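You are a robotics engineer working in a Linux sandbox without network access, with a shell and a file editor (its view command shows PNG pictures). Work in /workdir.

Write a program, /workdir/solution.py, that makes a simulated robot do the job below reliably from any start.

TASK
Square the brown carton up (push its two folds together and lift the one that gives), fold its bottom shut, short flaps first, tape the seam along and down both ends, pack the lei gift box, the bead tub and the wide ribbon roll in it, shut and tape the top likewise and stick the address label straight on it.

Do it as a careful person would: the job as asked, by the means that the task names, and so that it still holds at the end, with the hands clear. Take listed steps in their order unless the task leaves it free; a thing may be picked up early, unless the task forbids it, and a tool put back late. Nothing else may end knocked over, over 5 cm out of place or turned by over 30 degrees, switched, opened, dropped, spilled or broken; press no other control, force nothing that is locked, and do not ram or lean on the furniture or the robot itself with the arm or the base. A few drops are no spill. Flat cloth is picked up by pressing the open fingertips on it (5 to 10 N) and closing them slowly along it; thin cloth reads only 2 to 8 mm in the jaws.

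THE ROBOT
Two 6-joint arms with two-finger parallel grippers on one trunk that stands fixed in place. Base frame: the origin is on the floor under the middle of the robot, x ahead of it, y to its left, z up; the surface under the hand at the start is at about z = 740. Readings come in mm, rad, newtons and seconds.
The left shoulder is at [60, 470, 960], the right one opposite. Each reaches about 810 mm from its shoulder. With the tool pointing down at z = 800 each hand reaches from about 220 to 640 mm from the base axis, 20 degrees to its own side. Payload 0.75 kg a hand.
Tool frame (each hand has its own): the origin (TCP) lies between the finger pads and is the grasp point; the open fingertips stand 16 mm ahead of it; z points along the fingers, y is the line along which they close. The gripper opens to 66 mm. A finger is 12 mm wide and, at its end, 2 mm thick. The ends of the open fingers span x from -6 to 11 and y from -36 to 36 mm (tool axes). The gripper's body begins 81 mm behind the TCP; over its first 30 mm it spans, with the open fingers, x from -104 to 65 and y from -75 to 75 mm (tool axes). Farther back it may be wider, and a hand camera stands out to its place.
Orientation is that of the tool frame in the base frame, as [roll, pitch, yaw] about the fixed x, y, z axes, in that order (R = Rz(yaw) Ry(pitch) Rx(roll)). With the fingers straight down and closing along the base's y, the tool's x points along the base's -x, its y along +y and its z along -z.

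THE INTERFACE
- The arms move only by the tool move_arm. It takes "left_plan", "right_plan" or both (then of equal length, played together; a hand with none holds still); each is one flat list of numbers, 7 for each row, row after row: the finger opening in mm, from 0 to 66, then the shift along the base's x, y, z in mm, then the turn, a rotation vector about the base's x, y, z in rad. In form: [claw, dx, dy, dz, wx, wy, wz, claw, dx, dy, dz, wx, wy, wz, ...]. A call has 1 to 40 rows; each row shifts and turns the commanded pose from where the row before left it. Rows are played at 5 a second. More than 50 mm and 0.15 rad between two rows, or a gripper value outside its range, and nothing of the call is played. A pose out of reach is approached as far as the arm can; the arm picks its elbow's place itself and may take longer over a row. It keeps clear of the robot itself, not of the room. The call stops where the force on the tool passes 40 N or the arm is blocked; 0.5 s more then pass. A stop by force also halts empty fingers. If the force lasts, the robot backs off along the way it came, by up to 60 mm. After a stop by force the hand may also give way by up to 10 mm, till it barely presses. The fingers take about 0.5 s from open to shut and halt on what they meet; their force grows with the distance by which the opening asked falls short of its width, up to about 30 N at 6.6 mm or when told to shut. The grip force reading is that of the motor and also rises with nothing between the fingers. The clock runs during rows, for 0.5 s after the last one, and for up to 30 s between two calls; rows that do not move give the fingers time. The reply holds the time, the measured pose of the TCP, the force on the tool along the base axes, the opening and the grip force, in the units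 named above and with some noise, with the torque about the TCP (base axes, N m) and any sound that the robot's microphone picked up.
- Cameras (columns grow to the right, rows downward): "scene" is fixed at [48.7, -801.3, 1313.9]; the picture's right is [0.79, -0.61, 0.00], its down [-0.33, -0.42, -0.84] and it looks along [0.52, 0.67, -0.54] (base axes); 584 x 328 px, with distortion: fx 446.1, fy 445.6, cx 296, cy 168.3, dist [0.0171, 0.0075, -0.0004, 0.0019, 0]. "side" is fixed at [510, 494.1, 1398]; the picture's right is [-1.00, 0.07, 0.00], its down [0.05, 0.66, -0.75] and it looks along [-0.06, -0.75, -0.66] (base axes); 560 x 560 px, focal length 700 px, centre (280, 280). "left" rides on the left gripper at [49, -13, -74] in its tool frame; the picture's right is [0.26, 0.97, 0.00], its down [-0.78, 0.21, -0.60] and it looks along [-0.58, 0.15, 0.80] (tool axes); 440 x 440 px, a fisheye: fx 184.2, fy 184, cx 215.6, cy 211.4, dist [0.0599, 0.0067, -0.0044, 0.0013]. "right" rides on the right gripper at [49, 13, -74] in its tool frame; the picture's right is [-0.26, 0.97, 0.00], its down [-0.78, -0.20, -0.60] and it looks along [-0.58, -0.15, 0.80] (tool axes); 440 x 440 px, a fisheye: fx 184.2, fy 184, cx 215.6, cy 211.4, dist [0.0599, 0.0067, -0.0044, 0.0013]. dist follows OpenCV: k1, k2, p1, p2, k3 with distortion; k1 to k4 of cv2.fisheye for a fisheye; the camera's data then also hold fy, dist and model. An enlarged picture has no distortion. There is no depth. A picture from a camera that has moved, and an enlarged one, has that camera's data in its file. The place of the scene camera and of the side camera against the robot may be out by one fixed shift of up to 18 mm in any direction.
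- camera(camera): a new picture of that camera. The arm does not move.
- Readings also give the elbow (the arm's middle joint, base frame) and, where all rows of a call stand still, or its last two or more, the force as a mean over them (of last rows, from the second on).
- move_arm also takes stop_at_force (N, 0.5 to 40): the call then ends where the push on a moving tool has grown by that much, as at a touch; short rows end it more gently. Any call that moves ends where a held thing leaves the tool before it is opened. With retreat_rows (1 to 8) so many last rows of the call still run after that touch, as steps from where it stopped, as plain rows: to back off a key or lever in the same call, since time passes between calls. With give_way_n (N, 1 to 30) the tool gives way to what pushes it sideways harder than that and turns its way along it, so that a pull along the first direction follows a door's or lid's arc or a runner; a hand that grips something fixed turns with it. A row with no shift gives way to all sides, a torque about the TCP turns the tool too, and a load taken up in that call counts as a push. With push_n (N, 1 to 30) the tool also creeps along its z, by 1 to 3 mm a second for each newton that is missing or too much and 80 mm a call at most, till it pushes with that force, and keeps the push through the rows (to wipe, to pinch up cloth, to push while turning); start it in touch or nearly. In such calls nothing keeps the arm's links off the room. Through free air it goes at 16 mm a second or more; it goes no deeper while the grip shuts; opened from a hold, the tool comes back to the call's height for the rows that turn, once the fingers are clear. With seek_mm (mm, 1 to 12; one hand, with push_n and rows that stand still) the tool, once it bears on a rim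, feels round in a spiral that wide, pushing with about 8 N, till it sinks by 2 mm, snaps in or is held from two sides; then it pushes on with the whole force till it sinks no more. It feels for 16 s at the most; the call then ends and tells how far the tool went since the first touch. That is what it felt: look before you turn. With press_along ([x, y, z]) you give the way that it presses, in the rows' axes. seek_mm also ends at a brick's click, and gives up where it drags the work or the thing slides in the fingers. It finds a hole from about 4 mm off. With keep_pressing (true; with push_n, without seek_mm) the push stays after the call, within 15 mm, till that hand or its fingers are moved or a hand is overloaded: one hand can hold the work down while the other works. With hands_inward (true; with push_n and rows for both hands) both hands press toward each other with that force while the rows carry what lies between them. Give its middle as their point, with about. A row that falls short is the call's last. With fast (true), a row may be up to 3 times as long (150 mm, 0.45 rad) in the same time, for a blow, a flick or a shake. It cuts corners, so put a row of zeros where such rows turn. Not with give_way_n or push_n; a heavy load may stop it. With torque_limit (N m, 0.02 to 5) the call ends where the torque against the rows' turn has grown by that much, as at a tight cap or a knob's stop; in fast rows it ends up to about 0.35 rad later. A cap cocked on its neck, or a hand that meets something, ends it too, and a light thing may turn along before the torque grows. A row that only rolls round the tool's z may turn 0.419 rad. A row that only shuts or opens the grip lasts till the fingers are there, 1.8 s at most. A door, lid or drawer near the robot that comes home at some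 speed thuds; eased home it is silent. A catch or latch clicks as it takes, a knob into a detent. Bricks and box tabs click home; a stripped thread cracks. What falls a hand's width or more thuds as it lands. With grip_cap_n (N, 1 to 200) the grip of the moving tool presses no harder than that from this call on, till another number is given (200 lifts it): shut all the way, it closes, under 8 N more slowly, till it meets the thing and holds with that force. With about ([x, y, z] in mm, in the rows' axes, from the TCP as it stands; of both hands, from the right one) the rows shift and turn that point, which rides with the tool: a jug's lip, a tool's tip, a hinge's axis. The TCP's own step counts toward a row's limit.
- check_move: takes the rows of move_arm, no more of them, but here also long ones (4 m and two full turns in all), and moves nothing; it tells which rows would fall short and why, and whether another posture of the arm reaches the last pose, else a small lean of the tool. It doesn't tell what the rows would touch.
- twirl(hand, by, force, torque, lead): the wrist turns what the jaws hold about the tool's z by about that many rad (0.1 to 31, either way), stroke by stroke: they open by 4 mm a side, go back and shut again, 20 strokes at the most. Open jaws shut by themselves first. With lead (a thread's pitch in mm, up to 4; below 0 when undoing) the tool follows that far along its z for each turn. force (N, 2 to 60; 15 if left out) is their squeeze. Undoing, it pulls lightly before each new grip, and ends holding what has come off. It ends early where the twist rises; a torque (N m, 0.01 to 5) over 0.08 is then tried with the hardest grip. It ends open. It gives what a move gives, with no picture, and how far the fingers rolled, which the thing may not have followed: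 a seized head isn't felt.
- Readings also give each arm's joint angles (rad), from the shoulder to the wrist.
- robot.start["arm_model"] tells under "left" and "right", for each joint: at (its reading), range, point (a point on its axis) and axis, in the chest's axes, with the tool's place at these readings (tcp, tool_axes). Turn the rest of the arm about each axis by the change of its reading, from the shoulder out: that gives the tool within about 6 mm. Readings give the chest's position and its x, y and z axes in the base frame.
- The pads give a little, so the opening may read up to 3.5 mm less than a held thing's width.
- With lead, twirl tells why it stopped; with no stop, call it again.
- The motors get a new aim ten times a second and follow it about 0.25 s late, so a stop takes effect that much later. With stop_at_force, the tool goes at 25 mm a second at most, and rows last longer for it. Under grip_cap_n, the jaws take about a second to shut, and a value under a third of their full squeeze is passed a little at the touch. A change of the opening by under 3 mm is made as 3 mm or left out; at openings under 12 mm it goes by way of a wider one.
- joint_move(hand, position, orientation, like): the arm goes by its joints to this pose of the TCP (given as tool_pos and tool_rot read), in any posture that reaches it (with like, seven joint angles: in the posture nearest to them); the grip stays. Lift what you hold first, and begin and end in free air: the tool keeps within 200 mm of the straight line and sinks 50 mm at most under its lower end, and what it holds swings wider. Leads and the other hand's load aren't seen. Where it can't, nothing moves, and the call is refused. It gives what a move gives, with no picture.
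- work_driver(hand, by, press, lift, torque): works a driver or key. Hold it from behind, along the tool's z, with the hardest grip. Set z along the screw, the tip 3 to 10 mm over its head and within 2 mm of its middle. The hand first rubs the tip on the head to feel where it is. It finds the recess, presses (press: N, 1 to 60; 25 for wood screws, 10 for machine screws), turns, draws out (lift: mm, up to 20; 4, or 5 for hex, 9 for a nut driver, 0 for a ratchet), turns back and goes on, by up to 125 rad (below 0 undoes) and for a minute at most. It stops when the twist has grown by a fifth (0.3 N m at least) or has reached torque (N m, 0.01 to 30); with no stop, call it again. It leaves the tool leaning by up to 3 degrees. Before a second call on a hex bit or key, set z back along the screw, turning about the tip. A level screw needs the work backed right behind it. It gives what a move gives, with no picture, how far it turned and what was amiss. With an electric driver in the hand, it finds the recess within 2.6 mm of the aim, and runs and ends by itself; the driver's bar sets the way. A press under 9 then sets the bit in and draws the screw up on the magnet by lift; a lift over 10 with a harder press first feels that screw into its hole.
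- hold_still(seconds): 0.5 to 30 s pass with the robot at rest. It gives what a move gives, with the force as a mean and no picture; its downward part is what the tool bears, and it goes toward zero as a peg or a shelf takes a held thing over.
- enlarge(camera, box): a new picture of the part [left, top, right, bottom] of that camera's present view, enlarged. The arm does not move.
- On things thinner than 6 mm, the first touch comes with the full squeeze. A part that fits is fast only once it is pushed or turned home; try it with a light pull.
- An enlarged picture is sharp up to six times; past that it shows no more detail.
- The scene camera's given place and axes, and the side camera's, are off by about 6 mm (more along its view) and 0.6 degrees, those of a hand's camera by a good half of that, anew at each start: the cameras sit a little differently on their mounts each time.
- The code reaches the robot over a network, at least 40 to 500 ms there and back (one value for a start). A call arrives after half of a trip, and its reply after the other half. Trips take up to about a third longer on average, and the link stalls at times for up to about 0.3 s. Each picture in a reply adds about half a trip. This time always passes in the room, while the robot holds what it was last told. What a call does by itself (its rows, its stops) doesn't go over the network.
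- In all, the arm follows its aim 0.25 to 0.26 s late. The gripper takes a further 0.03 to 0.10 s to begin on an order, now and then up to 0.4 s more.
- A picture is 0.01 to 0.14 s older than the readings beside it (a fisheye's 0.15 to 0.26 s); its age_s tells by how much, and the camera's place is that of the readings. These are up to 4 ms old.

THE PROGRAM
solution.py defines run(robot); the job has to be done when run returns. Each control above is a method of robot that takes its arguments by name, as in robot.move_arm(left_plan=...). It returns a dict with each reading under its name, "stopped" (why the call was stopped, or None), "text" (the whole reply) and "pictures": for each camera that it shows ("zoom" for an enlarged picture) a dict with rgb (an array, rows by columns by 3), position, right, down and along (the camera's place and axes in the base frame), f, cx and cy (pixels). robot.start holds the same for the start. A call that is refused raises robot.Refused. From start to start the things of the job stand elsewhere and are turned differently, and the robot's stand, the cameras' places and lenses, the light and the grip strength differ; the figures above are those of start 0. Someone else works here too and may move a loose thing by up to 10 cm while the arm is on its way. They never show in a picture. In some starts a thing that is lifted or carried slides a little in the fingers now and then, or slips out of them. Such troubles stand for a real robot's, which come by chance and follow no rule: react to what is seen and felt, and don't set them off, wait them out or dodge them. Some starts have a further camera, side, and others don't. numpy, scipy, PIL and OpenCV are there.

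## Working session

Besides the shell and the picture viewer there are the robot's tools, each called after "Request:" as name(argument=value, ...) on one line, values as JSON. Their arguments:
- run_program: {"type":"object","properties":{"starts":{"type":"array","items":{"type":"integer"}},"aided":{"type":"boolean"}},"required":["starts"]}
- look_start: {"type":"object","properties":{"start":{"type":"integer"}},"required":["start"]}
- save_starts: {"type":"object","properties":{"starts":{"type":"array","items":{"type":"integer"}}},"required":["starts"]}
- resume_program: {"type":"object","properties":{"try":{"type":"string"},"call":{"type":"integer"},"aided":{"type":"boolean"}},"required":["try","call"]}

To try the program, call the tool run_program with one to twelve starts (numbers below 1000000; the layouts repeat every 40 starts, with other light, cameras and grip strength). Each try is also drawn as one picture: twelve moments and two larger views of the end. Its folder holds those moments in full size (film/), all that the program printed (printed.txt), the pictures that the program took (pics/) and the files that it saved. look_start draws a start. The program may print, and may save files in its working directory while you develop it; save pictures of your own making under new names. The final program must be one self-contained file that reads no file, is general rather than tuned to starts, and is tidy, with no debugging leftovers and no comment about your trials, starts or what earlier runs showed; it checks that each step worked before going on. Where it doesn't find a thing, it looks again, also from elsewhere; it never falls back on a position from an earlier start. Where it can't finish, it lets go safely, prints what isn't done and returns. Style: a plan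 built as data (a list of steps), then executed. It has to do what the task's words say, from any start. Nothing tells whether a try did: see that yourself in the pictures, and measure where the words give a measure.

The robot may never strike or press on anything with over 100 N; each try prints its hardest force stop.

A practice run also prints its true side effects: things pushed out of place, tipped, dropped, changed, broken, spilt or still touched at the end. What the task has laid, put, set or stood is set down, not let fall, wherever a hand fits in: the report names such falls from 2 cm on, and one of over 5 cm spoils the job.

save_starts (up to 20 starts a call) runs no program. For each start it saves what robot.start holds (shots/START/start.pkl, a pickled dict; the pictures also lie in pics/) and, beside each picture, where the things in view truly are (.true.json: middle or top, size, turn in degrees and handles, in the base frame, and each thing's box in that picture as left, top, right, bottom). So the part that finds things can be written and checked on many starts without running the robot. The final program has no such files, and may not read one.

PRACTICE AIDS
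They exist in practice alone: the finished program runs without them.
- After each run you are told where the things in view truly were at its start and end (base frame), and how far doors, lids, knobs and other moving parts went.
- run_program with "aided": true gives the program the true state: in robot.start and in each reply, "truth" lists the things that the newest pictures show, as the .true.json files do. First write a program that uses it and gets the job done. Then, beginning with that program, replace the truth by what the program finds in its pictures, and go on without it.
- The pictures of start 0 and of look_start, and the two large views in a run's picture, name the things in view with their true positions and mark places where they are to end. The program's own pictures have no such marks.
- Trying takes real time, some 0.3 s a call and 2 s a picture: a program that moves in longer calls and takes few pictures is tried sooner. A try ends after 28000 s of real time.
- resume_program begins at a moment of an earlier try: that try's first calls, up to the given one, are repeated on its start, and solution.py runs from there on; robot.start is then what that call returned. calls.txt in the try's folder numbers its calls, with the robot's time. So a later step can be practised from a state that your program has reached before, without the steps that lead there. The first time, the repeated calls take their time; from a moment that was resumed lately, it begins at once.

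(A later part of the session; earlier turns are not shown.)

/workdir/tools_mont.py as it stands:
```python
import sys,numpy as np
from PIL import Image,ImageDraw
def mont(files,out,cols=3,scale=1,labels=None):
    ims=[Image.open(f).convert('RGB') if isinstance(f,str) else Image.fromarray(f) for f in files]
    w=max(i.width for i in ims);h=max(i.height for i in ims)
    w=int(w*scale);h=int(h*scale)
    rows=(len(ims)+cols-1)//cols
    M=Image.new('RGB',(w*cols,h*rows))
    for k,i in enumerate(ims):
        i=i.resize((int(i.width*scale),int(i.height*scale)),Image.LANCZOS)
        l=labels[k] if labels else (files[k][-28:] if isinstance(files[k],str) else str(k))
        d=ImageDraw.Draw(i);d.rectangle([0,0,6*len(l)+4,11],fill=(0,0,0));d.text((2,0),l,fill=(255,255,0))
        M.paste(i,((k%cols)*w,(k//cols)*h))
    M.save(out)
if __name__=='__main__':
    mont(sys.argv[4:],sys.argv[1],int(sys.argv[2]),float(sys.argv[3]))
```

Request:
run_program(starts=[0,4,6,10,11,13,15,20,25,27,30,39], aided=true)

```text
start 0: the program ran to its end; ended at 247 s after 111 calls; force stops 0; side effects: none; picture: runs/109_start0/film.png
truly, at the start (base frame, mm): brown carton middle [479.0, -214.0, 742.0], turned -106.0 degrees; lei gift box middle [385.0, 120.0, 763.0], turned -3.0 degrees; brown carton inside top [436.0, -202.0, 818.0], turned -106.0 degrees; bead tub middle [337.0, 49.0, 767.0], turned -5.0 degrees; wide ribbon roll middle [419.0, 42.0, 764.0], turned -15.0 degrees; address label middle [539.0, 20.0, 815.0], turned -90.0 degrees; brown carton back top flap middle [523.0, -383.0, 751.0], turned to 0.0 degrees (shut 90.0, open 0.0); brown carton back wall middle [438.0, -358.0, 751.0], turned to 178.0 degrees (shut 90.0, open 0.0);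 brown carton right top flap middle [510.0, -415.0, 744.0], turned to -0.0 degrees (shut 90.0, open 0.0); brown carton right wall middle [428.0, -392.0, 744.0], turned to 2.0 degrees (shut 90.0, open 0.0); brown carton back bottom flap middle [352.0, -334.0, 751.0], turned to 0.0 degrees (shut 90.0, open 0.0); order tray middle [382.0, 80.0, 746.0], turned -5.0 degrees; brown carton right bottom flap middle [346.0, -369.0, 744.0], turned to -0.0 degrees (shut 90.0, open 0.0); brown carton front top flap middle [564.0, -239.0, 742.0], turned to 0.0 degrees (shut 90.0, open 0.0); brown carton left top flap middle [570.0, -204.0, 748.0], turned to 0.0 degrees (shut 90.0, open 0.0); brown carton left wall middle [489.0, -180.0, 748.0], turned to 2.0 degrees (shut 90.0, open 0.0)
truly, at the end (base frame, mm): brown carton middle [479.0, -214.0, 742.0], turned -106.0 degrees; lei gift box middle [385.0, 120.0, 763.0], turned -3.0 degrees; brown carton inside top [436.0, -202.0, 818.0], turned -106.0 degrees; bead tub middle [337.0, 49.0, 767.0], turned -5.0 degrees; wide ribbon roll middle [419.0, 42.0, 764.0], turned -15.0 degrees; address label middle [539.0, 20.0, 815.0], turned -90.0 degrees; brown carton left wall middle [489.0, -180.0, 748.0], turned to 2.0 degrees (shut 90.0, open 0.0); brown carton left bottom flap middle [407.0, -157.0, 748.0], turned to 0.0 degrees (shut 90.0, open 0.0); brown carton front bottom flap middle [394.0, -190.0, 742.0], turned to 0.0 degrees (shut 90.0, open 0.0); order tray middle [382.0, 80.0, 746.0], turned -5.0 degrees; brown carton left top flap middle [570.0, -204.0, 748.0], turned to 0.0 degrees (shut 90.0, open 0.0); label feeder middle [565.0, 20.0, 777.0], turned -90.0 degrees; brown carton front top flap middle [564.0, -239.0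, 742.0], turned to 0.0 degrees (shut 90.0, open 0.0); brown carton back wall middle [438.0, -358.0, 751.0], turned to 178.0 degrees (shut 90.0, open 0.0); brown carton back bottom flap middle [352.0, -334.0, 751.0], turned to 0.0 degrees (shut 90.0, open 0.0); brown carton back top flap middle [523.0, -383.0, 751.0], turned to 0.0 degrees (shut 90.0, open 0.0)
truly, parts that move: brown carton back top flap turns from 90 (shut) to 0 (open) degrees: 0 at the start, 0 to 0 on the way, 0 at the end; brown carton back wall turns from 90 (shut) to 0 (open) degrees: 178 at the start, 178 to 178 on the way, 178 at the end; brown carton right top flap turns from 90 (shut) to 0 (open) degrees: -0 at the start, -0 to -0 on the way, -0 at the end; brown carton right wall turns from 90 (shut) to 0 (open) degrees: 2 at the start, 2 to 2 on the way, 2 at the end; brown carton back bottom flap turns from 90 (shut) to 0 (open) degrees: 0 at the start, 0 to 0 on the way, 0 at the end; brown carton right bottom flap turns from 90 (shut) to 0 (open) degrees: -0 at the start, -0 to -0 on the way, -0 at the end; brown carton front top flap turns from 90 (shut) to 0 (open) degrees: 0 at the start, 0 to 0 on the way, 0 at the end; brown carton left top flap turns from 90 (shut) to 0 (open) degrees: 0 at the start, 0 to 0 on the way, 0 at the end

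start 4: the program ran to its end; ended at 224 s after 111 calls; force stops 0; side effects: none; picture: runs/109_start4/film.png
truly, at the start (base frame, mm): brown carton middle [368.0, -68.0, 742.0], turned -109.0 degrees; lei gift box middle [330.0, 128.0, 763.0], turned 180.0 degrees; brown carton inside top [326.0, -54.0, 818.0], turned -109.0 degrees; bead tub middle [374.0, 202.0, 767.0], turned 178.0 degrees; wide ribbon roll middle [292.0, 205.0, 764.0], turned 168.0 degrees; address label middle [526.0, 146.0, 815.0], turned -77.0 degrees; order tray middle [331.0, 168.0, 746.0], turned 178.0 degrees; brown carton left wall middle [380.0, -35.0, 748.0], turned to 2.0 degrees (shut 90.0, open 0.0); brown carton back wall middle [320.0, -210.0, 751.0], turned to 178.0 degrees (shut 90.0, open 0.0); brown carton front bottom flap middle [284.0, -40.0, 742.0], turned to 0.0 degrees (shut 90.0, open 0.0); brown carton left bottom flap middle [299.0, -8.0, 748.0], turned to 0.0 degrees (shut 90.0, open 0.0); brown carton back bottom flap middle [236.0, -182.0, 751.0], turned to 0.0 degrees (shut 90.0, open 0.0); brown carton front top flap middle [453.0, -97.0, 742.0], turned to 0.0 degrees (shut 90.0, open 0.0); brown carton left top flap middle [460.0, -62.0, 748.0], turned to 0.0 degrees (shut 90.0, open 0.0); brown carton back top flap middle [405.0, -239.0, 751.0], turned to 0.0 degrees (shut 90.0, open 0.0); brown carton right wall middle [309.0, -244.0, 744.0], turned to 2.0 degrees (shut 90.0, open 0.0)
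truly, at the end (base frame, mm): brown carton middle [368.0, -68.0, 742.0], turned -109.0 degrees; lei gift box middle [330.0, 128.0, 763.0], turned 180.0 degrees; brown carton inside top [326.0, -54.0, 818.0], turned -109.0 degrees; bead tub middle [374.0, 202.0, 767.0], turned 178.0 degrees; wide ribbon roll middle [292.0, 205.0, 764.0], turned 168.0 degrees; address label middle [526.0, 146.0, 815.0], turned -77.0 degrees; brown carton left wall middle [380.0, -35.0, 748.0], turned to 2.0 degrees (shut 90.0, open 0.0); brown carton left top flap middle [460.0, -62.0, 748.0], turned to 0.0 degrees (shut 90.0, open 0.0); brown carton left bottom flap middle [299.0, -8.0, 748.0], turned to 0.0 degrees (shut 90.0, open 0.0); brown carton back top flap middle [405.0, -239.0, 751.0], turned to 0.0 degrees (shut 90.0, open 0.0); brown carton front top flap middle [453.0, -97.0, 742.0], turned to 0.0 degrees (shut 90.0, open 0.0); brown carton front bottom flap middle [284.0, -40.0, 742.0], turned to 0.0 degrees (shut 90.0, open 0.0); brown carton right top flap middle [390.0, -271.0, 744.0], turned to -0.0 degrees (shut 90.0, open 0.0); brown carton back wall middle [320.0, -210.0, 751.0], turned to 178.0 degrees (shut 90.0, open 0.0); brown carton right wall middle [309.0, -244.0, 744.0], turned to 2.0 degrees (shut 90.0, open 0.0); carton leaflet middle [694.0, -160.0, 873.0], turned -79.0 degrees
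truly, parts that move: brown carton left wall turns from 90 (shut) to 0 (open) degrees: 2 at the start, 2 to 2 on the way, 2 at the end; brown carton back wall turns from 90 (shut) to 0 (open) degrees: 178 at the start, 178 to 178 on the way, 178 at the end; brown carton front bottom flap turns from 90 (shut) to 0 (open) degrees: 0 at the start, 0 to 0 on the way, 0 at the end; brown carton left bottom flap turns from 90 (shut) to 0 (open) degrees: 0 at the start, 0 to 0 on the way, 0 at the end; brown carton back bottom flap turns from 90 (shut) to 0 (open) degrees: 0 at the start, 0 to 0 on the way, 0 at the end; brown carton front top flap turns from 90 (shut) to 0 (open) degrees: 0 at the start, 0 to 0 on the way, 0 at the end; brown carton left top flap turns from 90 (shut) to 0 (open) degrees: 0 at the start, 0 to 0 on the way, 0 at the end; brown carton back top flap turns from 90 (shut) to 0 (open) degrees: 0 at the start, 0 to 0 on the way, 0 at the end

start 6: the program ran to its end; ended at 237 s after 111 calls; force stops 0; side effects: none; picture: runs/109_start6/film.png
truly, at the start (base frame, mm): brown carton middle [473.0, -192.0, 742.0], turned -89.0 degrees; lei gift box middle [387.0, 115.0, 763.0], turned 5.0 degrees; brown carton inside top [428.0, -192.0, 818.0], turned -89.0 degrees; bead tub middle [348.0, 38.0, 767.0], turned 3.0 degrees; wide ribbon roll middle [430.0, 42.0, 764.0], turned -7.0 degrees; address label middle [549.0, 78.0, 815.0], turned -95.0 degrees; brown carton back bottom flap middle [386.0, -343.0, 751.0], turned to 0.0 degrees (shut 90.0, open 0.0); brown carton front bottom flap middle [384.0, -193.0, 742.0], turned to 0.0 degrees (shut 90.0, open 0.0); brown carton right bottom flap middle [390.0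, -378.0, 744.0], turned to -0.0 degrees (shut 90.0, open 0.0); brown carton left bottom flap middle [388.0, -158.0, 748.0], turned to 0.0 degrees (shut 90.0, open 0.0); brown carton back wall middle [475.0, -342.0, 751.0], turned to 178.0 degrees (shut 90.0, open 0.0); brown carton right wall middle [475.0, -377.0, 744.0], turned to 2.0 degrees (shut 90.0, open 0.0); brown carton left wall middle [473.0, -157.0, 748.0], turned to 2.0 degrees (shut 90.0, open 0.0); order tray middle [389.0, 75.0, 746.0], turned 3.0 degrees; brown carton back top flap middle [564.0, -341.0, 751.0], turned to 0.0 degrees (shut 90.0, open 0.0); brown carton front top flap middle [562.0, -191.0, 742.0], turned to 0.0 degrees (shut 90.0, open 0.0)
truly, at the end (base frame, mm): brown carton middle [473.0, -192.0, 742.0], turned -89.0 degrees; lei gift box middle [387.0, 115.0, 763.0], turned 5.0 degrees; brown carton inside top [428.0, -192.0, 818.0], turned -89.0 degrees; bead tub middle [348.0, 38.0, 767.0], turned 3.0 degrees; wide ribbon roll middle [430.0, 42.0, 764.0], turned -7.0 degrees; address label middle [549.0, 78.0, 815.0], turned -95.0 degrees; brown carton left wall middle [473.0, -157.0, 748.0], turned to 2.0 degrees (shut 90.0, open 0.0); brown carton left bottom flap middle [388.0, -158.0, 748.0], turned to 0.0 degrees (shut 90.0, open 0.0); order tray middle [389.0, 75.0, 746.0], turned 3.0 degrees; brown carton front bottom flap middle [384.0, -193.0, 742.0], turned to 0.0 degrees (shut 90.0, open 0.0); brown carton left top flap middle [557.0, -156.0, 748.0], turned to 0.0 degrees (shut 90.0, open 0.0); brown carton front top flap middle [562.0, -191.0, 742.0], turned to 0.0 degrees (shut 90.0, open 0.0); brown carton back wall middle [475.0, -342.0, 751.0], turned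 to 178.0 degrees (shut 90.0, open 0.0); brown carton back bottom flap middle [386.0, -343.0, 751.0], turned to 0.0 degrees (shut 90.0, open 0.0); label feeder middle [575.0, 75.0, 777.0], turned -95.0 degrees; brown carton back top flap middle [564.0, -341.0, 751.0], turned to 0.0 degrees (shut 90.0, open 0.0)
truly, parts that move: brown carton back bottom flap turns from 90 (shut) to 0 (open) degrees: 0 at the start, 0 to 0 on the way, 0 at the end; brown carton front bottom flap turns from 90 (shut) to 0 (open) degrees: 0 at the start, 0 to 0 on the way, 0 at the end; brown carton right bottom flap turns from 90 (shut) to 0 (open) degrees: -0 at the start, -0 to -0 on the way, -0 at the end; brown carton left bottom flap turns from 90 (shut) to 0 (open) degrees: 0 at the start, 0 to 0 on the way, 0 at the end; brown carton back wall turns from 90 (shut) to 0 (open) degrees: 178 at the start, 178 to 178 on the way, 178 at the end; brown carton right wall turns from 90 (shut) to 0 (open) degrees: 2 at the start, 2 to 2 on the way, 2 at the end; brown carton left wall turns from 90 (shut) to 0 (open) degrees: 2 at the start, 2 to 2 on the way, 2 at the end; brown carton back top flap turns from 90 (shut) to 0 (open) degrees: 0 at the start, 0 to 0 on the way, 0 at the end

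start 10: the program ran to its end; ended at 248 s after 111 calls; force stops 0; side effects: none; picture: runs/109_start10/film.png
truly, at the start (base frame, mm): brown carton middle [349.0, -134.0, 742.0], turned -63.0 degrees; lei gift box middle [300.0, 196.0, 763.0], turned 84.0 degrees; brown carton inside top [310.0, -154.0, 818.0], turned -63.0 degrees; bead tub middle [368.0, 143.0, 767.0], turned 82.0 degrees; wide ribbon roll middle [380.0, 224.0, 764.0], turned 72.0 degrees; address label middle [524.0, 61.0, 815.0], turned -104.0 degrees; brown carton left bottom flap middle [258.0, -142.0, 748.0], turned to 0.0 degrees (shut 90.0, open 0.0); brown carton left wall middle [333.0, -103.0, 748.0], turned to 2.0 degrees (shut 90.0, open 0.0); brown carton front bottom flap middle [270.0, -175.0, 742.0], turned to 0.0 degrees (shut 90.0, open 0.0); order tray middle [340.0, 190.0, 746.0], turned 82.0 degrees; brown carton back bottom flap middle [340.0, -308.0, 751.0], turned to 0.0 degrees (shut 90.0, open 0.0); brown carton left top flap middle [408.0, -63.0, 748.0], turned to 0.0 degrees (shut 90.0, open 0.0); brown carton back wall middle [418.0, -267.0, 751.0], turned to 178.0 degrees (shut 90.0, open 0.0); brown carton front top flap middle [428.0, -93.0, 742.0], turned to 0.0 degrees (shut 90.0, open 0.0); brown carton right bottom flap middle [359.0, -337.0, 744.0], turned to -0.0 degrees (shut 90.0, open 0.0); brown carton right wall middle [435.0, -298.0, 744.0], turned to 2.0 degrees (shut 90.0, open 0.0)
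truly, at the end (base frame, mm): brown carton middle [349.0, -134.0, 742.0], turned -63.0 degrees; lei gift box middle [300.0, 196.0, 763.0], turned 84.0 degrees; brown carton inside top [310.0, -154.0, 818.0], turned -63.0 degrees; bead tub middle [368.0, 143.0, 767.0], turned 82.0 degrees; wide ribbon roll middle [380.0, 224.0, 764.0], turned 72.0 degrees; address label middle [524.0, 61.0, 815.0], turned -104.0 degrees; brown carton left top flap middle [408.0, -63.0, 748.0], turned to 0.0 degrees (shut 90.0, open 0.0); brown carton left wall middle [333.0, -103.0, 748.0], turned to 2.0 degrees (shut 90.0, open 0.0); brown carton back top flap middle [497.0, -226.0, 751.0], turned to 0.0 degrees (shut 90.0, open 0.0); brown carton front top flap middle [428.0, -93.0, 742.0], turned to 0.0 degrees (shut 90.0, open 0.0); brown carton back wall middle [418.0, -267.0, 751.0], turned to 178.0 degrees (shut 90.0, open 0.0); brown carton right top flap middle [510.0, -259.0, 744.0], turned to -0.0 degrees (shut 90.0, open 0.0); brown carton right wall middle [435.0, -298.0, 744.0], turned to 2.0 degrees (shut 90.0, open 0.0); label feeder middle [550.0, 54.0, 777.0], turned -104.0 degrees; brown carton left bottom flap middle [258.0, -142.0, 748.0], turned to 0.0 degrees (shut 90.0, open 0.0); brown carton back bottom flap middle [340.0, -308.0, 751.0], turned to 0.0 degrees (shut 90.0, open 0.0)
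truly, parts that move: brown carton left bottom flap turns from 90 (shut) to 0 (open) degrees: 0 at the start, 0 to 0 on the way, 0 at the end; brown carton left wall turns from 90 (shut) to 0 (open) degrees: 2 at the start, 2 to 2 on the way, 2 at the end; brown carton front bottom flap turns from 90 (shut) to 0 (open) degrees: 0 at the start, 0 to 0 on the way, 0 at the end; brown carton back bottom flap turns from 90 (shut) to 0 (open) degrees: 0 at the start, 0 to 0 on the way, 0 at the end; brown carton left top flap turns from 90 (shut) to 0 (open) degrees: 0 at the start, 0 to 0 on the way, 0 at the end; brown carton back wall turns from 90 (shut) to 0 (open) degrees: 178 at the start, 178 to 178 on the way, 178 at the end; brown carton front top flap turns from 90 (shut) to 0 (open) degrees: 0 at the start, 0 to 0 on the way, 0 at the end; brown carton right bottom flap turns from 90 (shut) to 0 (open) degrees: -0 at the start, -0 to -0 on the way, -0 at the end

start 11: the program ran to its end; ended at 222 s after 111 calls; force stops 0; side effects: none; picture: runs/109_start11/film.png
truly, at the start (base frame, mm): brown carton middle [483.0, -246.0, 742.0], turned -105.0 degrees; lei gift box middle [314.0, 44.0, 763.0], turned 100.0 degrees; brown carton inside top [440.0, -235.0, 818.0], turned -105.0 degrees; bead tub middle [394.0, 12.0, 767.0], turned 98.0 degrees; wide ribbon roll middle [383.0, 94.0, 764.0], turned 88.0 degrees; address label middle [528.0, 13.0, 815.0], turned -60.0 degrees; brown carton back bottom flap middle [359.0, -368.0, 751.0], turned to 0.0 degrees (shut 90.0, open 0.0); brown carton front bottom flap middle [397.0, -223.0, 742.0], turned to 0.0 degrees (shut 90.0, open 0.0); brown carton left bottom flap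 middle [409.0, -190.0, 748.0], turned to 0.0 degrees (shut 90.0, open 0.0); brown carton back wall middle [445.0, -391.0, 751.0], turned to 178.0 degrees (shut 90.0, open 0.0); brown carton left wall middle [492.0, -212.0, 748.0], turned to 2.0 degrees (shut 90.0, open 0.0); brown carton back top flap middle [531.0, -413.0, 751.0], turned to 0.0 degrees (shut 90.0, open 0.0); order tray middle [354.0, 49.0, 746.0], turned 98.0 degrees; brown carton front top flap middle [569.0, -268.0, 742.0], turned to 0.0 degrees (shut 90.0, open 0.0); brown carton left top flap middle [574.0, -233.0, 748.0], turned to 0.0 degrees (shut 90.0, open 0.0); label feeder middle [550.0, 26.0, 777.0], turned -60.0 degrees
truly, at the end (base frame, mm): brown carton middle [483.0, -246.0, 742.0], turned -105.0 degrees; lei gift box middle [314.0, 44.0, 763.0], turned 100.0 degrees; brown carton inside top [440.0, -235.0, 818.0], turned -105.0 degrees; bead tub middle [394.0, 12.0, 767.0], turned 98.0 degrees; wide ribbon roll middle [383.0, 94.0, 764.0], turned 88.0 degrees; address label middle [528.0, 13.0, 815.0], turned -60.0 degrees; brown carton left bottom flap middle [409.0, -190.0, 748.0], turned to 0.0 degrees (shut 90.0, open 0.0); brown carton left wall middle [492.0, -212.0, 748.0], turned to 2.0 degrees (shut 90.0, open 0.0); order tray middle [354.0, 49.0, 746.0], turned 98.0 degrees; brown carton front bottom flap middle [397.0, -223.0, 742.0], turned to 0.0 degrees (shut 90.0, open 0.0); label feeder middle [550.0, 26.0, 777.0], turned -60.0 degrees; brown carton left top flap middle [574.0, -233.0, 748.0], turned to 0.0 degrees (shut 90.0, open 0.0); brown carton front top flap middle [569.0, -268.0, 742.0], turned to 0.0 degrees (shut 90.0, open 0.0); brown carton back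 bottom flap middle [359.0, -368.0, 751.0], turned to 0.0 degrees (shut 90.0, open 0.0); brown carton back wall middle [445.0, -391.0, 751.0], turned to 178.0 degrees (shut 90.0, open 0.0); brown carton back top flap middle [531.0, -413.0, 751.0], turned to 0.0 degrees (shut 90.0, open 0.0)
truly, parts that move: brown carton back bottom flap turns from 90 (shut) to 0 (open) degrees: 0 at the start, 0 to 0 on the way, 0 at the end; brown carton front bottom flap turns from 90 (shut) to 0 (open) degrees: 0 at the start, 0 to 0 on the way, 0 at the end; brown carton left bottom flap turns from 90 (shut) to 0 (open) degrees: 0 at the start, 0 to 0 on the way, 0 at the end; brown carton back wall turns from 90 (shut) to 0 (open) degrees: 178 at the start, 178 to 178 on the way, 178 at the end; brown carton left wall turns from 90 (shut) to 0 (open) degrees: 2 at the start, 2 to 2 on the way, 2 at the end; brown carton back top flap turns from 90 (shut) to 0 (open) degrees: 0 at the start, 0 to 0 on the way, 0 at the end; brown carton front top flap turns from 90 (shut) to 0 (open) degrees: 0 at the start, 0 to 0 on the way, 0 at the end; brown carton left top flap turns from 90 (shut) to 0 (open) degrees: 0 at the start, 0 to 0 on the way, 0 at the end

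start 13: the program ran to its end; ended at 215 s after 111 calls; force stops 0; side effects: none; picture: runs/109_start13/film.png
truly, at the start (base frame, mm): brown carton middle [448.0, -236.0, 742.0], turned -68.0 degrees; lei gift box middle [374.0, 113.0, 763.0], turned 94.0 degrees; brown carton inside top [407.0, -253.0, 818.0], turned -68.0 degrees; bead tub middle [450.0, 73.0, 767.0], turned 92.0 degrees; wide ribbon roll middle [447.0, 155.0, 764.0], turned 82.0 degrees; address label middle [562.0, -22.0, 815.0], turned -98.0 degrees; brown carton left bottom flap middle [356.0, -236.0, 748.0], turned to 0.0 degrees (shut 90.0, open 0.0); brown carton left wall middle [435.0, -203.0, 748.0], turned to 2.0 degrees (shut 90.0, open 0.0); brown carton front bottom flap middle [366.0, -270.0, 742.0], turned to 0.0 degrees (shut 90.0, open 0.0); order tray middle [413.0, 114.0, 746.0], turned 92.0 degrees; brown carton left top flap middle [513.0, -171.0, 748.0], turned to 0.0 degrees (shut 90.0, open 0.0); brown carton front top flap middle [530.0, -202.0, 742.0], turned to 0.0 degrees (shut 90.0, open 0.0); brown carton back bottom flap middle [423.0, -408.0, 751.0], turned to 0.0 degrees (shut 90.0, open 0.0); brown carton back wall middle [505.0, -375.0, 751.0], turned to 178.0 degrees (shut 90.0, open 0.0); brown carton back top flap middle [587.0, -341.0, 751.0], turned to 0.0 degrees (shut 90.0, open 0.0); label feeder middle [588.0, -25.0, 777.0], turned -98.0 degrees
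truly, at the end (base frame, mm): brown carton middle [448.0, -236.0, 742.0], turned -68.0 degrees; lei gift box middle [374.0, 113.0, 763.0], turned 94.0 degrees; brown carton inside top [407.0, -253.0, 818.0], turned -68.0 degrees; bead tub middle [450.0, 73.0, 767.0], turned 92.0 degrees; wide ribbon roll middle [447.0, 155.0, 764.0], turned 82.0 degrees; address label middle [562.0, -22.0, 815.0], turned -98.0 degrees; brown carton left wall middle [435.0, -203.0, 748.0], turned to 2.0 degrees (shut 90.0, open 0.0); brown carton left top flap middle [513.0, -171.0, 748.0], turned to 0.0 degrees (shut 90.0, open 0.0); brown carton left bottom flap middle [356.0, -236.0, 748.0], turned to 0.0 degrees (shut 90.0, open 0.0); brown carton front top flap middle [530.0, -202.0, 742.0], turned to 0.0 degrees (shut 90.0, open 0.0); brown carton front bottom flap middle [366.0, -270.0, 742.0], turned to 0.0 degrees (shut 90.0, open 0.0); order tray middle [413.0, 114.0, 746.0], turned 92.0 degrees; label feeder middle [588.0, -25.0, 777.0], turned -98.0 degrees; brown carton back wall middle [505.0, -375.0, 751.0], turned to 178.0 degrees (shut 90.0, open 0.0); brown carton back top flap middle [587.0, -341.0, 751.0], turned to 0.0 degrees (shut 90.0, open 0.0); brown carton back bottom flap middle [423.0, -408.0, 751.0], turned to 0.0 degrees (shut 90.0, open 0.0)
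truly, parts that move: brown carton left bottom flap turns from 90 (shut) to 0 (open) degrees: 0 at the start, 0 to 0 on the way, 0 at the end; brown carton left wall turns from 90 (shut) to 0 (open) degrees: 2 at the start, 2 to 2 on the way, 2 at the end; brown carton front bottom flap turns from 90 (shut) to 0 (open) degrees: 0 at the start, 0 to 0 on the way, 0 at the end; brown carton left top flap turns from 90 (shut) to 0 (open) degrees: 0 at the start, 0 to 0 on the way, 0 at the end; brown carton front top flap turns from 90 (shut) to 0 (open) degrees: 0 at the start, 0 to 0 on the way, 0 at the end; brown carton back bottom flap turns from 90 (shut) to 0 (open) degrees: 0 at the start, 0 to 0 on the way, 0 at the end; brown carton back wall turns from 90 (shut) to 0 (open) degrees: 178 at the start, 178 to 178 on the way, 178 at the end; brown carton back top flap turns from 90 (shut) to 0 (open) degrees: 0 at the start, 0 to 0 on the way, 0 at the end

start 15: the program ran to its end; ended at 268 s after 111 calls; force stops 0; side effects: none; picture: runs/109_start15/film.png
truly, at the start (base frame, mm): brown carton middle [503.0, -167.0, 742.0], turned -112.0 degrees; lei gift box middle [456.0, 150.0, 763.0], turned -86.0 degrees; brown carton inside top [462.0, -151.0, 818.0], turned -112.0 degrees; bead tub middle [380.0, 190.0, 767.0], turned -88.0 degrees; wide ribbon roll middle [382.0, 108.0, 764.0], turned -98.0 degrees; address label middle [589.0, 95.0, 815.0], turned -80.0 degrees; brown carton front bottom flap middle [421.0, -134.0, 742.0], turned to 0.0 degrees (shut 90.0, open 0.0); brown carton left bottom flap middle [437.0, -103.0, 748.0], turned to 0.0 degrees (shut 90.0, open 0.0); order tray middle [416.0, 149.0,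 746.0], turned -88.0 degrees; brown carton back bottom flap middle [365.0, -273.0, 751.0], turned to 0.0 degrees (shut 90.0, open 0.0); brown carton right bottom flap middle [356.0, -307.0, 744.0], turned to -0.0 degrees (shut 90.0, open 0.0); brown carton left wall middle [516.0, -134.0, 748.0], turned to 2.0 degrees (shut 90.0, open 0.0); brown carton back wall middle [448.0, -306.0, 751.0], turned to 178.0 degrees (shut 90.0, open 0.0); brown carton right wall middle [434.0, -339.0, 744.0], turned to 2.0 degrees (shut 90.0, open 0.0); label feeder middle [614.0, 100.0, 777.0], turned -80.0 degrees; brown carton left top flap middle [595.0, -166.0, 748.0], turned to 0.0 degrees (shut 90.0, open 0.0)
truly, at the end (base frame, mm): brown carton middle [503.0, -167.0, 742.0], turned -112.0 degrees; lei gift box middle [456.0, 150.0, 763.0], turned -86.0 degrees; brown carton inside top [462.0, -151.0, 818.0], turned -112.0 degrees; bead tub middle [380.0, 190.0, 767.0], turned -88.0 degrees; wide ribbon roll middle [382.0, 108.0, 764.0], turned -98.0 degrees; address label middle [589.0, 95.0, 815.0], turned -80.0 degrees; brown carton left bottom flap middle [437.0, -103.0, 748.0], turned to 0.0 degrees (shut 90.0, open 0.0); brown carton front bottom flap middle [421.0, -134.0, 742.0], turned to 0.0 degrees (shut 90.0, open 0.0); brown carton left wall middle [516.0, -134.0, 748.0], turned to 2.0 degrees (shut 90.0, open 0.0); brown carton back bottom flap middle [365.0, -273.0, 751.0], turned to 0.0 degrees (shut 90.0, open 0.0); brown carton back wall middle [448.0, -306.0, 751.0], turned to 178.0 degrees (shut 90.0, open 0.0); brown carton right bottom flap middle [356.0, -307.0, 744.0], turned to -0.0 degrees (shut 90.0, open 0.0); brown carton front top flap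 middle [586.0, -200.0, 742.0], turned to 0.0 degrees (shut 90.0, open 0.0); brown carton left top flap middle [595.0, -166.0, 748.0], turned to 0.0 degrees (shut 90.0, open 0.0); brown carton right wall middle [434.0, -339.0, 744.0], turned to 2.0 degrees (shut 90.0, open 0.0); brown carton back top flap middle [530.0, -339.0, 751.0], turned to 0.0 degrees (shut 90.0, open 0.0)
truly, parts that move: brown carton front bottom flap turns from 90 (shut) to 0 (open) degrees: 0 at the start, 0 to 0 on the way, 0 at the end; brown carton left bottom flap turns from 90 (shut) to 0 (open) degrees: 0 at the start, 0 to 0 on the way, 0 at the end; brown carton back bottom flap turns from 90 (shut) to 0 (open) degrees: 0 at the start, 0 to 0 on the way, 0 at the end; brown carton right bottom flap turns from 90 (shut) to 0 (open) degrees: -0 at the start, -0 to -0 on the way, -0 at the end; brown carton left wall turns from 90 (shut) to 0 (open) degrees: 2 at the start, 2 to 2 on the way, 2 at the end; brown carton back wall turns from 90 (shut) to 0 (open) degrees: 178 at the start, 178 to 178 on the way, 178 at the end; brown carton right wall turns from 90 (shut) to 0 (open) degrees: 2 at the start, 2 to 2 on the way, 2 at the end; brown carton left top flap turns from 90 (shut) to 0 (open) degrees: 0 at the start, 0 to 0 on the way, 0 at the end

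start 20: the program ran to its end; ended at 220 s after 111 calls; force stops 0; side effects: none; picture: runs/109_start20/film.png
truly, at the start (base frame, mm): brown carton middle [377.0, -53.0, 742.0], turned -80.0 degrees; lei gift box middle [338.0, 321.0, 763.0], turned 10.0 degrees; brown carton inside top [333.0, -61.0, 818.0], turned -80.0 degrees; bead tub middle [307.0, 241.0, 767.0], turned 8.0 degrees; wide ribbon roll middle [388.0, 253.0, 764.0], turned -2.0 degrees; address label middle [502.0, 163.0, 815.0], turned -86.0 degrees; order tray middle [344.0, 282.0, 746.0], turned 8.0 degrees; brown carton left bottom flap middle [287.0, -33.0, 748.0], turned to 0.0 degrees (shut 90.0, open 0.0); brown carton front bottom flap middle [289.0, -68.0, 742.0], turned to 0.0 degrees (shut 90.0, open 0.0); brown carton left wall middle [371.0, -18.0, 748.0], turned to 2.0 degrees (shut 90.0, open 0.0); brown carton back bottom flap middle [315.0, -216.0, 751.0], turned to 0.0 degrees (shut 90.0, open 0.0); brown carton back wall middle [402.0, -201.0, 751.0], turned to 178.0 degrees (shut 90.0, open 0.0); label feeder middle [527.0, 165.0, 777.0], turned -86.0 degrees; brown carton left top flap middle [454.0, -4.0, 748.0], turned to 0.0 degrees (shut 90.0, open 0.0); brown carton front top flap middle [464.0, -38.0, 742.0], turned to 0.0 degrees (shut 90.0, open 0.0); brown carton right bottom flap middle [324.0, -250.0, 744.0], turned to -0.0 degrees (shut 90.0, open 0.0)
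truly, at the end (base frame, mm): brown carton middle [377.0, -53.0, 742.0], turned -80.0 degrees; lei gift box middle [338.0, 321.0, 763.0], turned 10.0 degrees; brown carton inside top [333.0, -61.0, 818.0], turned -80.0 degrees; bead tub middle [307.0, 241.0, 767.0], turned 8.0 degrees; wide ribbon roll middle [388.0, 253.0, 764.0], turned -2.0 degrees; address label middle [502.0, 163.0, 815.0], turned -86.0 degrees; brown carton left wall middle [371.0, -18.0, 748.0], turned to 2.0 degrees (shut 90.0, open 0.0); brown carton back wall middle [402.0, -201.0, 751.0], turned to 178.0 degrees (shut 90.0, open 0.0); brown carton back top flap middle [490.0, -186.0, 751.0], turned to 0.0 degrees (shut 90.0, open 0.0); brown carton left top flap middle [454.0, -4.0, 748.0], turned to 0.0 degrees (shut 90.0, open 0.0); brown carton right wall middle [408.0, -235.0, 744.0], turned to 2.0 degrees (shut 90.0, open 0.0); brown carton front top flap middle [464.0, -38.0, 742.0], turned to 0.0 degrees (shut 90.0, open 0.0); brown carton left bottom flap middle [287.0, -33.0, 748.0], turned to 0.0 degrees (shut 90.0, open 0.0); brown carton front bottom flap middle [289.0, -68.0, 742.0], turned to 0.0 degrees (shut 90.0, open 0.0); brown carton back bottom flap middle [315.0, -216.0, 751.0], turned to 0.0 degrees (shut 90.0, open 0.0); brown carton right bottom flap middle [324.0, -250.0, 744.0], turned to -0.0 degrees (shut 90.0, open 0.0)
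truly, parts that move: brown carton left bottom flap turns from 90 (shut) to 0 (open) degrees: 0 at the start, 0 to 0 on the way, 0 at the end; brown carton front bottom flap turns from 90 (shut) to 0 (open) degrees: 0 at the start, 0 to 0 on the way, 0 at the end; brown carton left wall turns from 90 (shut) to 0 (open) degrees: 2 at the start, 2 to 2 on the way, 2 at the end; brown carton back bottom flap turns from 90 (shut) to 0 (open) degrees: 0 at the start, 0 to 0 on the way, 0 at the end; brown carton back wall turns from 90 (shut) to 0 (open) degrees: 178 at the start, 178 to 178 on the way, 178 at the end; brown carton left top flap turns from 90 (shut) to 0 (open) degrees: 0 at the start, 0 to 0 on the way, 0 at the end; brown carton front top flap turns from 90 (shut) to 0 (open) degrees: 0 at the start, 0 to 0 on the way, 0 at the end; brown carton right bottom flap turns from 90 (shut) to 0 (open) degrees: -0 at the start, -0 to -0 on the way, -0 at the end

start 25: the program ran to its end; ended at 233 s after 111 calls; force stops 0; side effects: none; picture: runs/109_start25/film.png
truly, at the start (base frame, mm): brown carton middle [460.0, -145.0, 742.0], turned -130.0 degrees; lei gift box middle [410.0, 142.0, 763.0], turned -77.0 degrees; brown carton inside top [425.0, -117.0, 818.0], turned -130.0 degrees; bead tub middle [329.0, 169.0, 767.0], turned -79.0 degrees; wide ribbon roll middle [344.0, 89.0, 764.0], turned -89.0 degrees; address label middle [546.0, 100.0, 815.0], turned -88.0 degrees; brown carton front bottom flap middle [391.0, -88.0, 742.0], turned to 0.0 degrees (shut 90.0, open 0.0); brown carton back bottom flap middle [296.0, -204.0, 751.0], turned to 0.0 degrees (shut 90.0, open 0.0); brown carton back wall middle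 [364.0, -261.0, 751.0], turned to 178.0 degrees (shut 90.0, open 0.0); brown carton left bottom flap middle [417.0, -64.0, 748.0], turned to 0.0 degrees (shut 90.0, open 0.0); order tray middle [371.0, 135.0, 746.0], turned -79.0 degrees; brown carton left wall middle [482.0, -118.0, 748.0], turned to 2.0 degrees (shut 90.0, open 0.0); brown carton right bottom flap middle [276.0, -234.0, 744.0], turned to -0.0 degrees (shut 90.0, open 0.0); brown carton right wall middle [342.0, -288.0, 744.0], turned to 2.0 degrees (shut 90.0, open 0.0); brown carton front top flap middle [528.0, -202.0, 742.0], turned to 0.0 degrees (shut 90.0, open 0.0); brown carton back top flap middle [433.0, -317.0, 751.0], turned to 0.0 degrees (shut 90.0, open 0.0)
truly, at the end (base frame, mm): brown carton middle [460.0, -145.0, 742.0], turned -130.0 degrees; lei gift box middle [410.0, 142.0, 763.0], turned -77.0 degrees; brown carton inside top [425.0, -117.0, 818.0], turned -130.0 degrees; bead tub middle [329.0, 169.0, 767.0], turned -79.0 degrees; wide ribbon roll middle [344.0, 89.0, 764.0], turned -89.0 degrees; address label middle [546.0, 100.0, 815.0], turned -88.0 degrees; brown carton left bottom flap middle [417.0, -64.0, 748.0], turned to 0.0 degrees (shut 90.0, open 0.0); brown carton front bottom flap middle [391.0, -88.0, 742.0], turned to 0.0 degrees (shut 90.0, open 0.0); brown carton left wall middle [482.0, -118.0, 748.0], turned to 2.0 degrees (shut 90.0, open 0.0); brown carton front top flap middle [528.0, -202.0, 742.0], turned to 0.0 degrees (shut 90.0, open 0.0); brown carton left top flap middle [548.0, -172.0, 748.0], turned to 0.0 degrees (shut 90.0, open 0.0); brown carton back wall middle [364.0, -261.0, 751.0], turned to 178.0 degrees (shut 90.0, open 0.0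); brown carton back top flap middle [433.0, -317.0, 751.0], turned to 0.0 degrees (shut 90.0, open 0.0); brown carton back bottom flap middle [296.0, -204.0, 751.0], turned to 0.0 degrees (shut 90.0, open 0.0); order tray middle [371.0, 135.0, 746.0], turned -79.0 degrees; brown carton right wall middle [342.0, -288.0, 744.0], turned to 2.0 degrees (shut 90.0, open 0.0)
truly, parts that move: brown carton front bottom flap turns from 90 (shut) to 0 (open) degrees: 0 at the start, 0 to 0 on the way, 0 at the end; brown carton back bottom flap turns from 90 (shut) to 0 (open) degrees: 0 at the start, 0 to 0 on the way, 0 at the end; brown carton back wall turns from 90 (shut) to 0 (open) degrees: 178 at the start, 178 to 178 on the way, 178 at the end; brown carton left bottom flap turns from 90 (shut) to 0 (open) degrees: 0 at the start, 0 to 0 on the way, 0 at the end; brown carton left wall turns from 90 (shut) to 0 (open) degrees: 2 at the start, 2 to 2 on the way, 2 at the end; brown carton right bottom flap turns from 90 (shut) to 0 (open) degrees: -0 at the start, -0 to -0 on the way, -0 at the end; brown carton right wall turns from 90 (shut) to 0 (open) degrees: 2 at the start, 2 to 2 on the way, 2 at the end; brown carton front top flap turns from 90 (shut) to 0 (open) degrees: 0 at the start, 0 to 0 on the way, 0 at the end

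start 27: the program ran to its end; ended at 221 s after 111 calls; force stops 0; side effects: none; picture: runs/109_start27/film.png
truly, at the start (base frame, mm): brown carton middle [371.0, -58.0, 742.0], turned -95.0 degrees; lei gift box middle [323.0, 218.0, 763.0], turned 171.0 degrees; brown carton inside top [326.0, -54.0, 818.0], turned -95.0 degrees; bead tub middle [378.0, 284.0, 767.0], turned 169.0 degrees; wide ribbon roll middle [297.0, 299.0, 764.0], turned 159.0 degrees; address label middle [531.0, 171.0, 815.0], turned -62.0 degrees; order tray middle [330.0, 257.0, 746.0], turned 169.0 degrees; brown carton left bottom flap middle [289.0, -16.0, 748.0], turned to 0.0 degrees (shut 90.0, open 0.0); brown carton front bottom flap middle [282.0, -50.0, 742.0], turned to 0.0 degrees (shut 90.0, open 0.0); brown carton left wall middle [374.0, -23.0, 748.0], turned to 2.0 degrees (shut 90.0, open 0.0); label feeder middle [554.0, 183.0, 777.0], turned -62.0 degrees; brown carton back bottom flap middle [270.0, -200.0, 751.0], turned to 0.0 degrees (shut 90.0, open 0.0); brown carton back wall middle [359.0, -207.0, 751.0], turned to 178.0 degrees (shut 90.0, open 0.0); brown carton right bottom flap middle [271.0, -235.0, 744.0], turned to -0.0 degrees (shut 90.0, open 0.0); brown carton left top flap middle [458.0, -29.0, 748.0], turned to 0.0 degrees (shut 90.0, open 0.0); brown carton front top flap middle [459.0, -65.0, 742.0], turned to 0.0 degrees (shut 90.0, open 0.0)
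truly, at the end (base frame, mm): brown carton middle [371.0, -58.0, 742.0], turned -95.0 degrees; lei gift box middle [323.0, 218.0, 763.0], turned 171.0 degrees; brown carton inside top [326.0, -54.0, 818.0], turned -95.0 degrees; bead tub middle [378.0, 284.0, 767.0], turned 169.0 degrees; wide ribbon roll middle [297.0, 299.0, 764.0], turned 159.0 degrees; address label middle [531.0, 171.0, 815.0], turned -62.0 degrees; brown carton left wall middle [374.0, -23.0, 748.0], turned to 2.0 degrees (shut 90.0, open 0.0); brown carton left top flap middle [458.0, -29.0, 748.0], turned to 0.0 degrees (shut 90.0, open 0.0); brown carton back top flap middle [447.0, -214.0, 751.0], turned to 0.0 degrees (shut 90.0, open 0.0); brown carton left bottom flap middle [289.0, -16.0, 748.0], turned to 0.0 degrees (shut 90.0, open 0.0); brown carton front top flap middle [459.0, -65.0, 742.0], turned to 0.0 degrees (shut 90.0, open 0.0); brown carton right top flap middle [440.0, -249.0, 744.0], turned to -0.0 degrees (shut 90.0, open 0.0); brown carton front bottom flap middle [282.0, -50.0, 742.0], turned to 0.0 degrees (shut 90.0, open 0.0); brown carton back wall middle [359.0, -207.0, 751.0], turned to 178.0 degrees (shut 90.0, open 0.0); brown carton right wall middle [356.0, -242.0, 744.0], turned to 2.0 degrees (shut 90.0, open 0.0); brown carton back bottom flap middle [270.0, -200.0, 751.0], turned to 0.0 degrees (shut 90.0, open 0.0)
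truly, parts that move: brown carton left bottom flap turns from 90 (shut) to 0 (open) degrees: 0 at the start, 0 to 0 on the way, 0 at the end; brown carton front bottom flap turns from 90 (shut) to 0 (open) degrees: 0 at the start, 0 to 0 on the way, 0 at the end; brown carton left wall turns from 90 (shut) to 0 (open) degrees: 2 at the start, 2 to 2 on the way, 2 at the end; brown carton back bottom flap turns from 90 (shut) to 0 (open) degrees: 0 at the start, 0 to 0 on the way, 0 at the end; brown carton back wall turns from 90 (shut) to 0 (open) degrees: 178 at the start, 178 to 178 on the way, 178 at the end; brown carton right bottom flap turns from 90 (shut) to 0 (open) degrees: -0 at the start, -0 to -0 on the way, -0 at the end; brown carton left top flap turns from 90 (shut) to 0 (open) degrees: 0 at the start, 0 to 0 on the way, 0 at the end; brown carton front top flap turns from 90 (shut) to 0 (open) degrees: 0 at the start, 0 to 0 on the way, 0 at the end

start 30: the program ran to its end; ended at 247 s after 111 calls; force stops 0; side effects: none; picture: runs/109_start30/film.png
truly, at the start (base frame, mm): lei gift box middle [435.0, 68.0, 763.0], turned -166.0 degrees; brown carton inside top [423.0, -182.0, 818.0], turned -106.0 degrees; bead tub middle [460.0, 150.0, 767.0], turned -168.0 degrees; wide ribbon roll middle [380.0, 133.0, 764.0], turned -178.0 degrees; address label middle [611.0, 129.0, 815.0], turned -67.0 degrees; order tray middle [426.0, 107.0, 746.0], turned -168.0 degrees; brown carton back bottom flap middle [340.0, -314.0, 751.0], turned to 0.0 degrees (shut 90.0, open 0.0); brown carton front bottom flap middle [381.0, -170.0, 742.0], turned to 0.0 degrees (shut 90.0, open 0.0); brown carton back wall middle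 [425.0, -338.0, 751.0], turned to 178.0 degrees (shut 90.0, open 0.0); brown carton left bottom flap middle [394.0, -137.0, 748.0], turned to 0.0 degrees (shut 90.0, open 0.0); brown carton right bottom flap middle [334.0, -349.0, 744.0], turned to -0.0 degrees (shut 90.0, open 0.0); brown carton left wall middle [476.0, -160.0, 748.0], turned to 2.0 degrees (shut 90.0, open 0.0); brown carton right wall middle [415.0, -372.0, 744.0], turned to 2.0 degrees (shut 90.0, open 0.0); brown carton back top flap middle [511.0, -362.0, 751.0], turned to 0.0 degrees (shut 90.0, open 0.0); brown carton front top flap middle [552.0, -218.0, 742.0], turned to 0.0 degrees (shut 90.0, open 0.0); brown carton left top flap middle [558.0, -183.0, 748.0], turned to 0.0 degrees (shut 90.0, open 0.0)
truly, at the end (base frame, mm): brown carton middle [466.0, -194.0, 742.0], turned -106.0 degrees; lei gift box middle [435.0, 68.0, 763.0], turned -166.0 degrees; brown carton inside top [423.0, -182.0, 818.0], turned -106.0 degrees; bead tub middle [460.0, 150.0, 767.0], turned -168.0 degrees; wide ribbon roll middle [380.0, 133.0, 764.0], turned -178.0 degrees; address label middle [611.0, 129.0, 815.0], turned -67.0 degrees; brown carton left wall middle [476.0, -160.0, 748.0], turned to 2.0 degrees (shut 90.0, open 0.0); brown carton left bottom flap middle [394.0, -137.0, 748.0], turned to 0.0 degrees (shut 90.0, open 0.0); brown carton front bottom flap middle [381.0, -170.0, 742.0], turned to 0.0 degrees (shut 90.0, open 0.0); brown carton left top flap middle [558.0, -183.0, 748.0], turned to 0.0 degrees (shut 90.0, open 0.0); brown carton front top flap middle [552.0, -218.0, 742.0], turned to 0.0 degrees (shut 90.0, open 0.0); order tray middle [426.0, 107.0, 746.0], turned -168.0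 degrees; brown carton back wall middle [425.0, -338.0, 751.0], turned to 178.0 degrees (shut 90.0, open 0.0); brown carton back bottom flap middle [340.0, -314.0, 751.0], turned to 0.0 degrees (shut 90.0, open 0.0); brown carton back top flap middle [511.0, -362.0, 751.0], turned to 0.0 degrees (shut 90.0, open 0.0); brown carton right wall middle [415.0, -372.0, 744.0], turned to 2.0 degrees (shut 90.0, open 0.0)
truly, parts that move: brown carton back bottom flap turns from 90 (shut) to 0 (open) degrees: 0 at the start, 0 to 0 on the way, 0 at the end; brown carton front bottom flap turns from 90 (shut) to 0 (open) degrees: 0 at the start, 0 to 0 on the way, 0 at the end; brown carton back wall turns from 90 (shut) to 0 (open) degrees: 178 at the start, 178 to 178 on the way, 178 at the end; brown carton left bottom flap turns from 90 (shut) to 0 (open) degrees: 0 at the start, 0 to 0 on the way, 0 at the end; brown carton right bottom flap turns from 90 (shut) to 0 (open) degrees: -0 at the start, -0 to -0 on the way, -0 at the end; brown carton left wall turns from 90 (shut) to 0 (open) degrees: 2 at the start, 2 to 2 on the way, 2 at the end; brown carton right wall turns from 90 (shut) to 0 (open) degrees: 2 at the start, 2 to 2 on the way, 2 at the end; brown carton back top flap turns from 90 (shut) to 0 (open) degrees: 0 at the start, 0 to 0 on the way, 0 at the end

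start 39: the program ran to its end; ended at 258 s after 111 calls; force stops 0; side effects: none; picture: runs/109_start39/film.png
truly, at the start (base frame, mm): brown carton middle [430.0, -216.0, 742.0], turned -105.0 degrees; lei gift box middle [301.0, 95.0, 763.0], turned 81.0 degrees; brown carton inside top [387.0, -204.0, 818.0], turned -105.0 degrees; bead tub middle [366.0, 39.0, 767.0], turned 79.0 degrees; wide ribbon roll middle [382.0, 119.0, 764.0], turned 69.0 degrees; address label middle [489.0, 20.0, 815.0], turned -90.0 degrees; order tray middle [340.0, 87.0, 746.0], turned 79.0 degrees; label feeder middle [515.0, 20.0, 777.0], turned -90.0 degrees; brown carton left bottom flap middle [358.0, -160.0, 748.0], turned to 0.0 degrees (shut 90.0, open 0.0); brown carton front bottom flap middle [345.0, -192.0, 742.0], turned to 0.0 degrees (shut 90.0, open 0.0); brown carton left wall middle [439.0, -182.0, 748.0], turned to 2.0 degrees (shut 90.0, open 0.0); brown carton back bottom flap middle [305.0, -337.0, 751.0], turned to 0.0 degrees (shut 90.0, open 0.0); brown carton back wall middle [390.0, -361.0, 751.0], turned to 178.0 degrees (shut 90.0, open 0.0); brown carton right bottom flap middle [299.0, -372.0, 744.0], turned to -0.0 degrees (shut 90.0, open 0.0); brown carton left top flap middle [521.0, -205.0, 748.0], turned to 0.0 degrees (shut 90.0, open 0.0); brown carton front top flap middle [516.0, -240.0, 742.0], turned to 0.0 degrees (shut 90.0, open 0.0)
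truly, at the end (base frame, mm): brown carton middle [430.0, -216.0, 742.0], turned -105.0 degrees; lei gift box middle [301.0, 95.0, 763.0], turned 81.0 degrees; brown carton inside top [387.0, -204.0, 818.0], turned -105.0 degrees; bead tub middle [366.0, 39.0, 767.0], turned 79.0 degrees; wide ribbon roll middle [382.0, 119.0, 764.0], turned 69.0 degrees; address label middle [489.0, 20.0, 815.0], turned -90.0 degrees; label feeder middle [515.0, 20.0, 777.0], turned -90.0 degrees; brown carton left wall middle [439.0, -182.0, 748.0], turned to 2.0 degrees (shut 90.0, open 0.0); brown carton left top flap middle [521.0, -205.0, 748.0], turned to 0.0 degrees (shut 90.0, open 0.0); brown carton left bottom flap middle [358.0, -160.0, 748.0], turned to 0.0 degrees (shut 90.0, open 0.0); brown carton front top flap middle [516.0, -240.0, 742.0], turned to 0.0 degrees (shut 90.0, open 0.0); order tray middle [340.0, 87.0, 746.0], turned 79.0 degrees; brown carton front bottom flap middle [345.0, -192.0, 742.0], turned to 0.0 degrees (shut 90.0, open 0.0); brown carton back wall middle [390.0, -361.0, 751.0], turned to 178.0 degrees (shut 90.0, open 0.0); brown carton back top flap middle [476.0, -384.0, 751.0], turned to 0.0 degrees (shut 90.0, open 0.0); carton leaflet middle [695.0, -300.0, 873.0], turned -90.0 degrees
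truly, parts that move: brown carton left bottom flap turns from 90 (shut) to 0 (open) degrees: 0 at the start, 0 to 0 on the way, 0 at the end; brown carton front bottom flap turns from 90 (shut) to 0 (open) degrees: 0 at the start, 0 to 0 on the way, 0 at the end; brown carton left wall turns from 90 (shut) to 0 (open) degrees: 2 at the start, 2 to 2 on the way, 2 at the end; brown carton back bottom flap turns from 90 (shut) to 0 (open) degrees: 0 at the start, 0 to 0 on the way, 0 at the end; brown carton back wall turns from 90 (shut) to 0 (open) degrees: 178 at the start, 178 to 178 on the way, 178 at the end; brown carton right bottom flap turns from 90 (shut) to 0 (open) degrees: -0 at the start, -0 to -0 on the way, -0 at the end; brown carton left top flap turns from 90 (shut) to 0 (open) degrees: 0 at the start, 0 to 0 on the way, 0 at the end; brown carton front top flap turns from 90 (shut) to 0 (open) degrees: 0 at the start, 0 to 0 on the way, 0 at the end
```

```bash
cd /workdir; for d in runs/109_*; do echo $d $(grep -v '^\[' $d/log.txt | cut -c1-150); done; python3 tools_mont.py tmp/m.png 6 0.7 $(for s in 4 10 15 30; do ls runs/109_start$s/p[0-9]*.png | tail -6; done)
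```

```text
runs/109_start0 111 245.6
runs/109_start10 111 247.1
runs/109_start11 111 222.1
runs/109_start13 111 214.9
runs/109_start15 111 266.5
runs/109_start20 111 219.8
runs/109_start25 111 232.4
runs/109_start27 111 220.1
runs/109_start30 111 245.6
runs/109_start39 111 256.1
runs/109_start4 111 223.2
runs/109_start6 111 235.8
```

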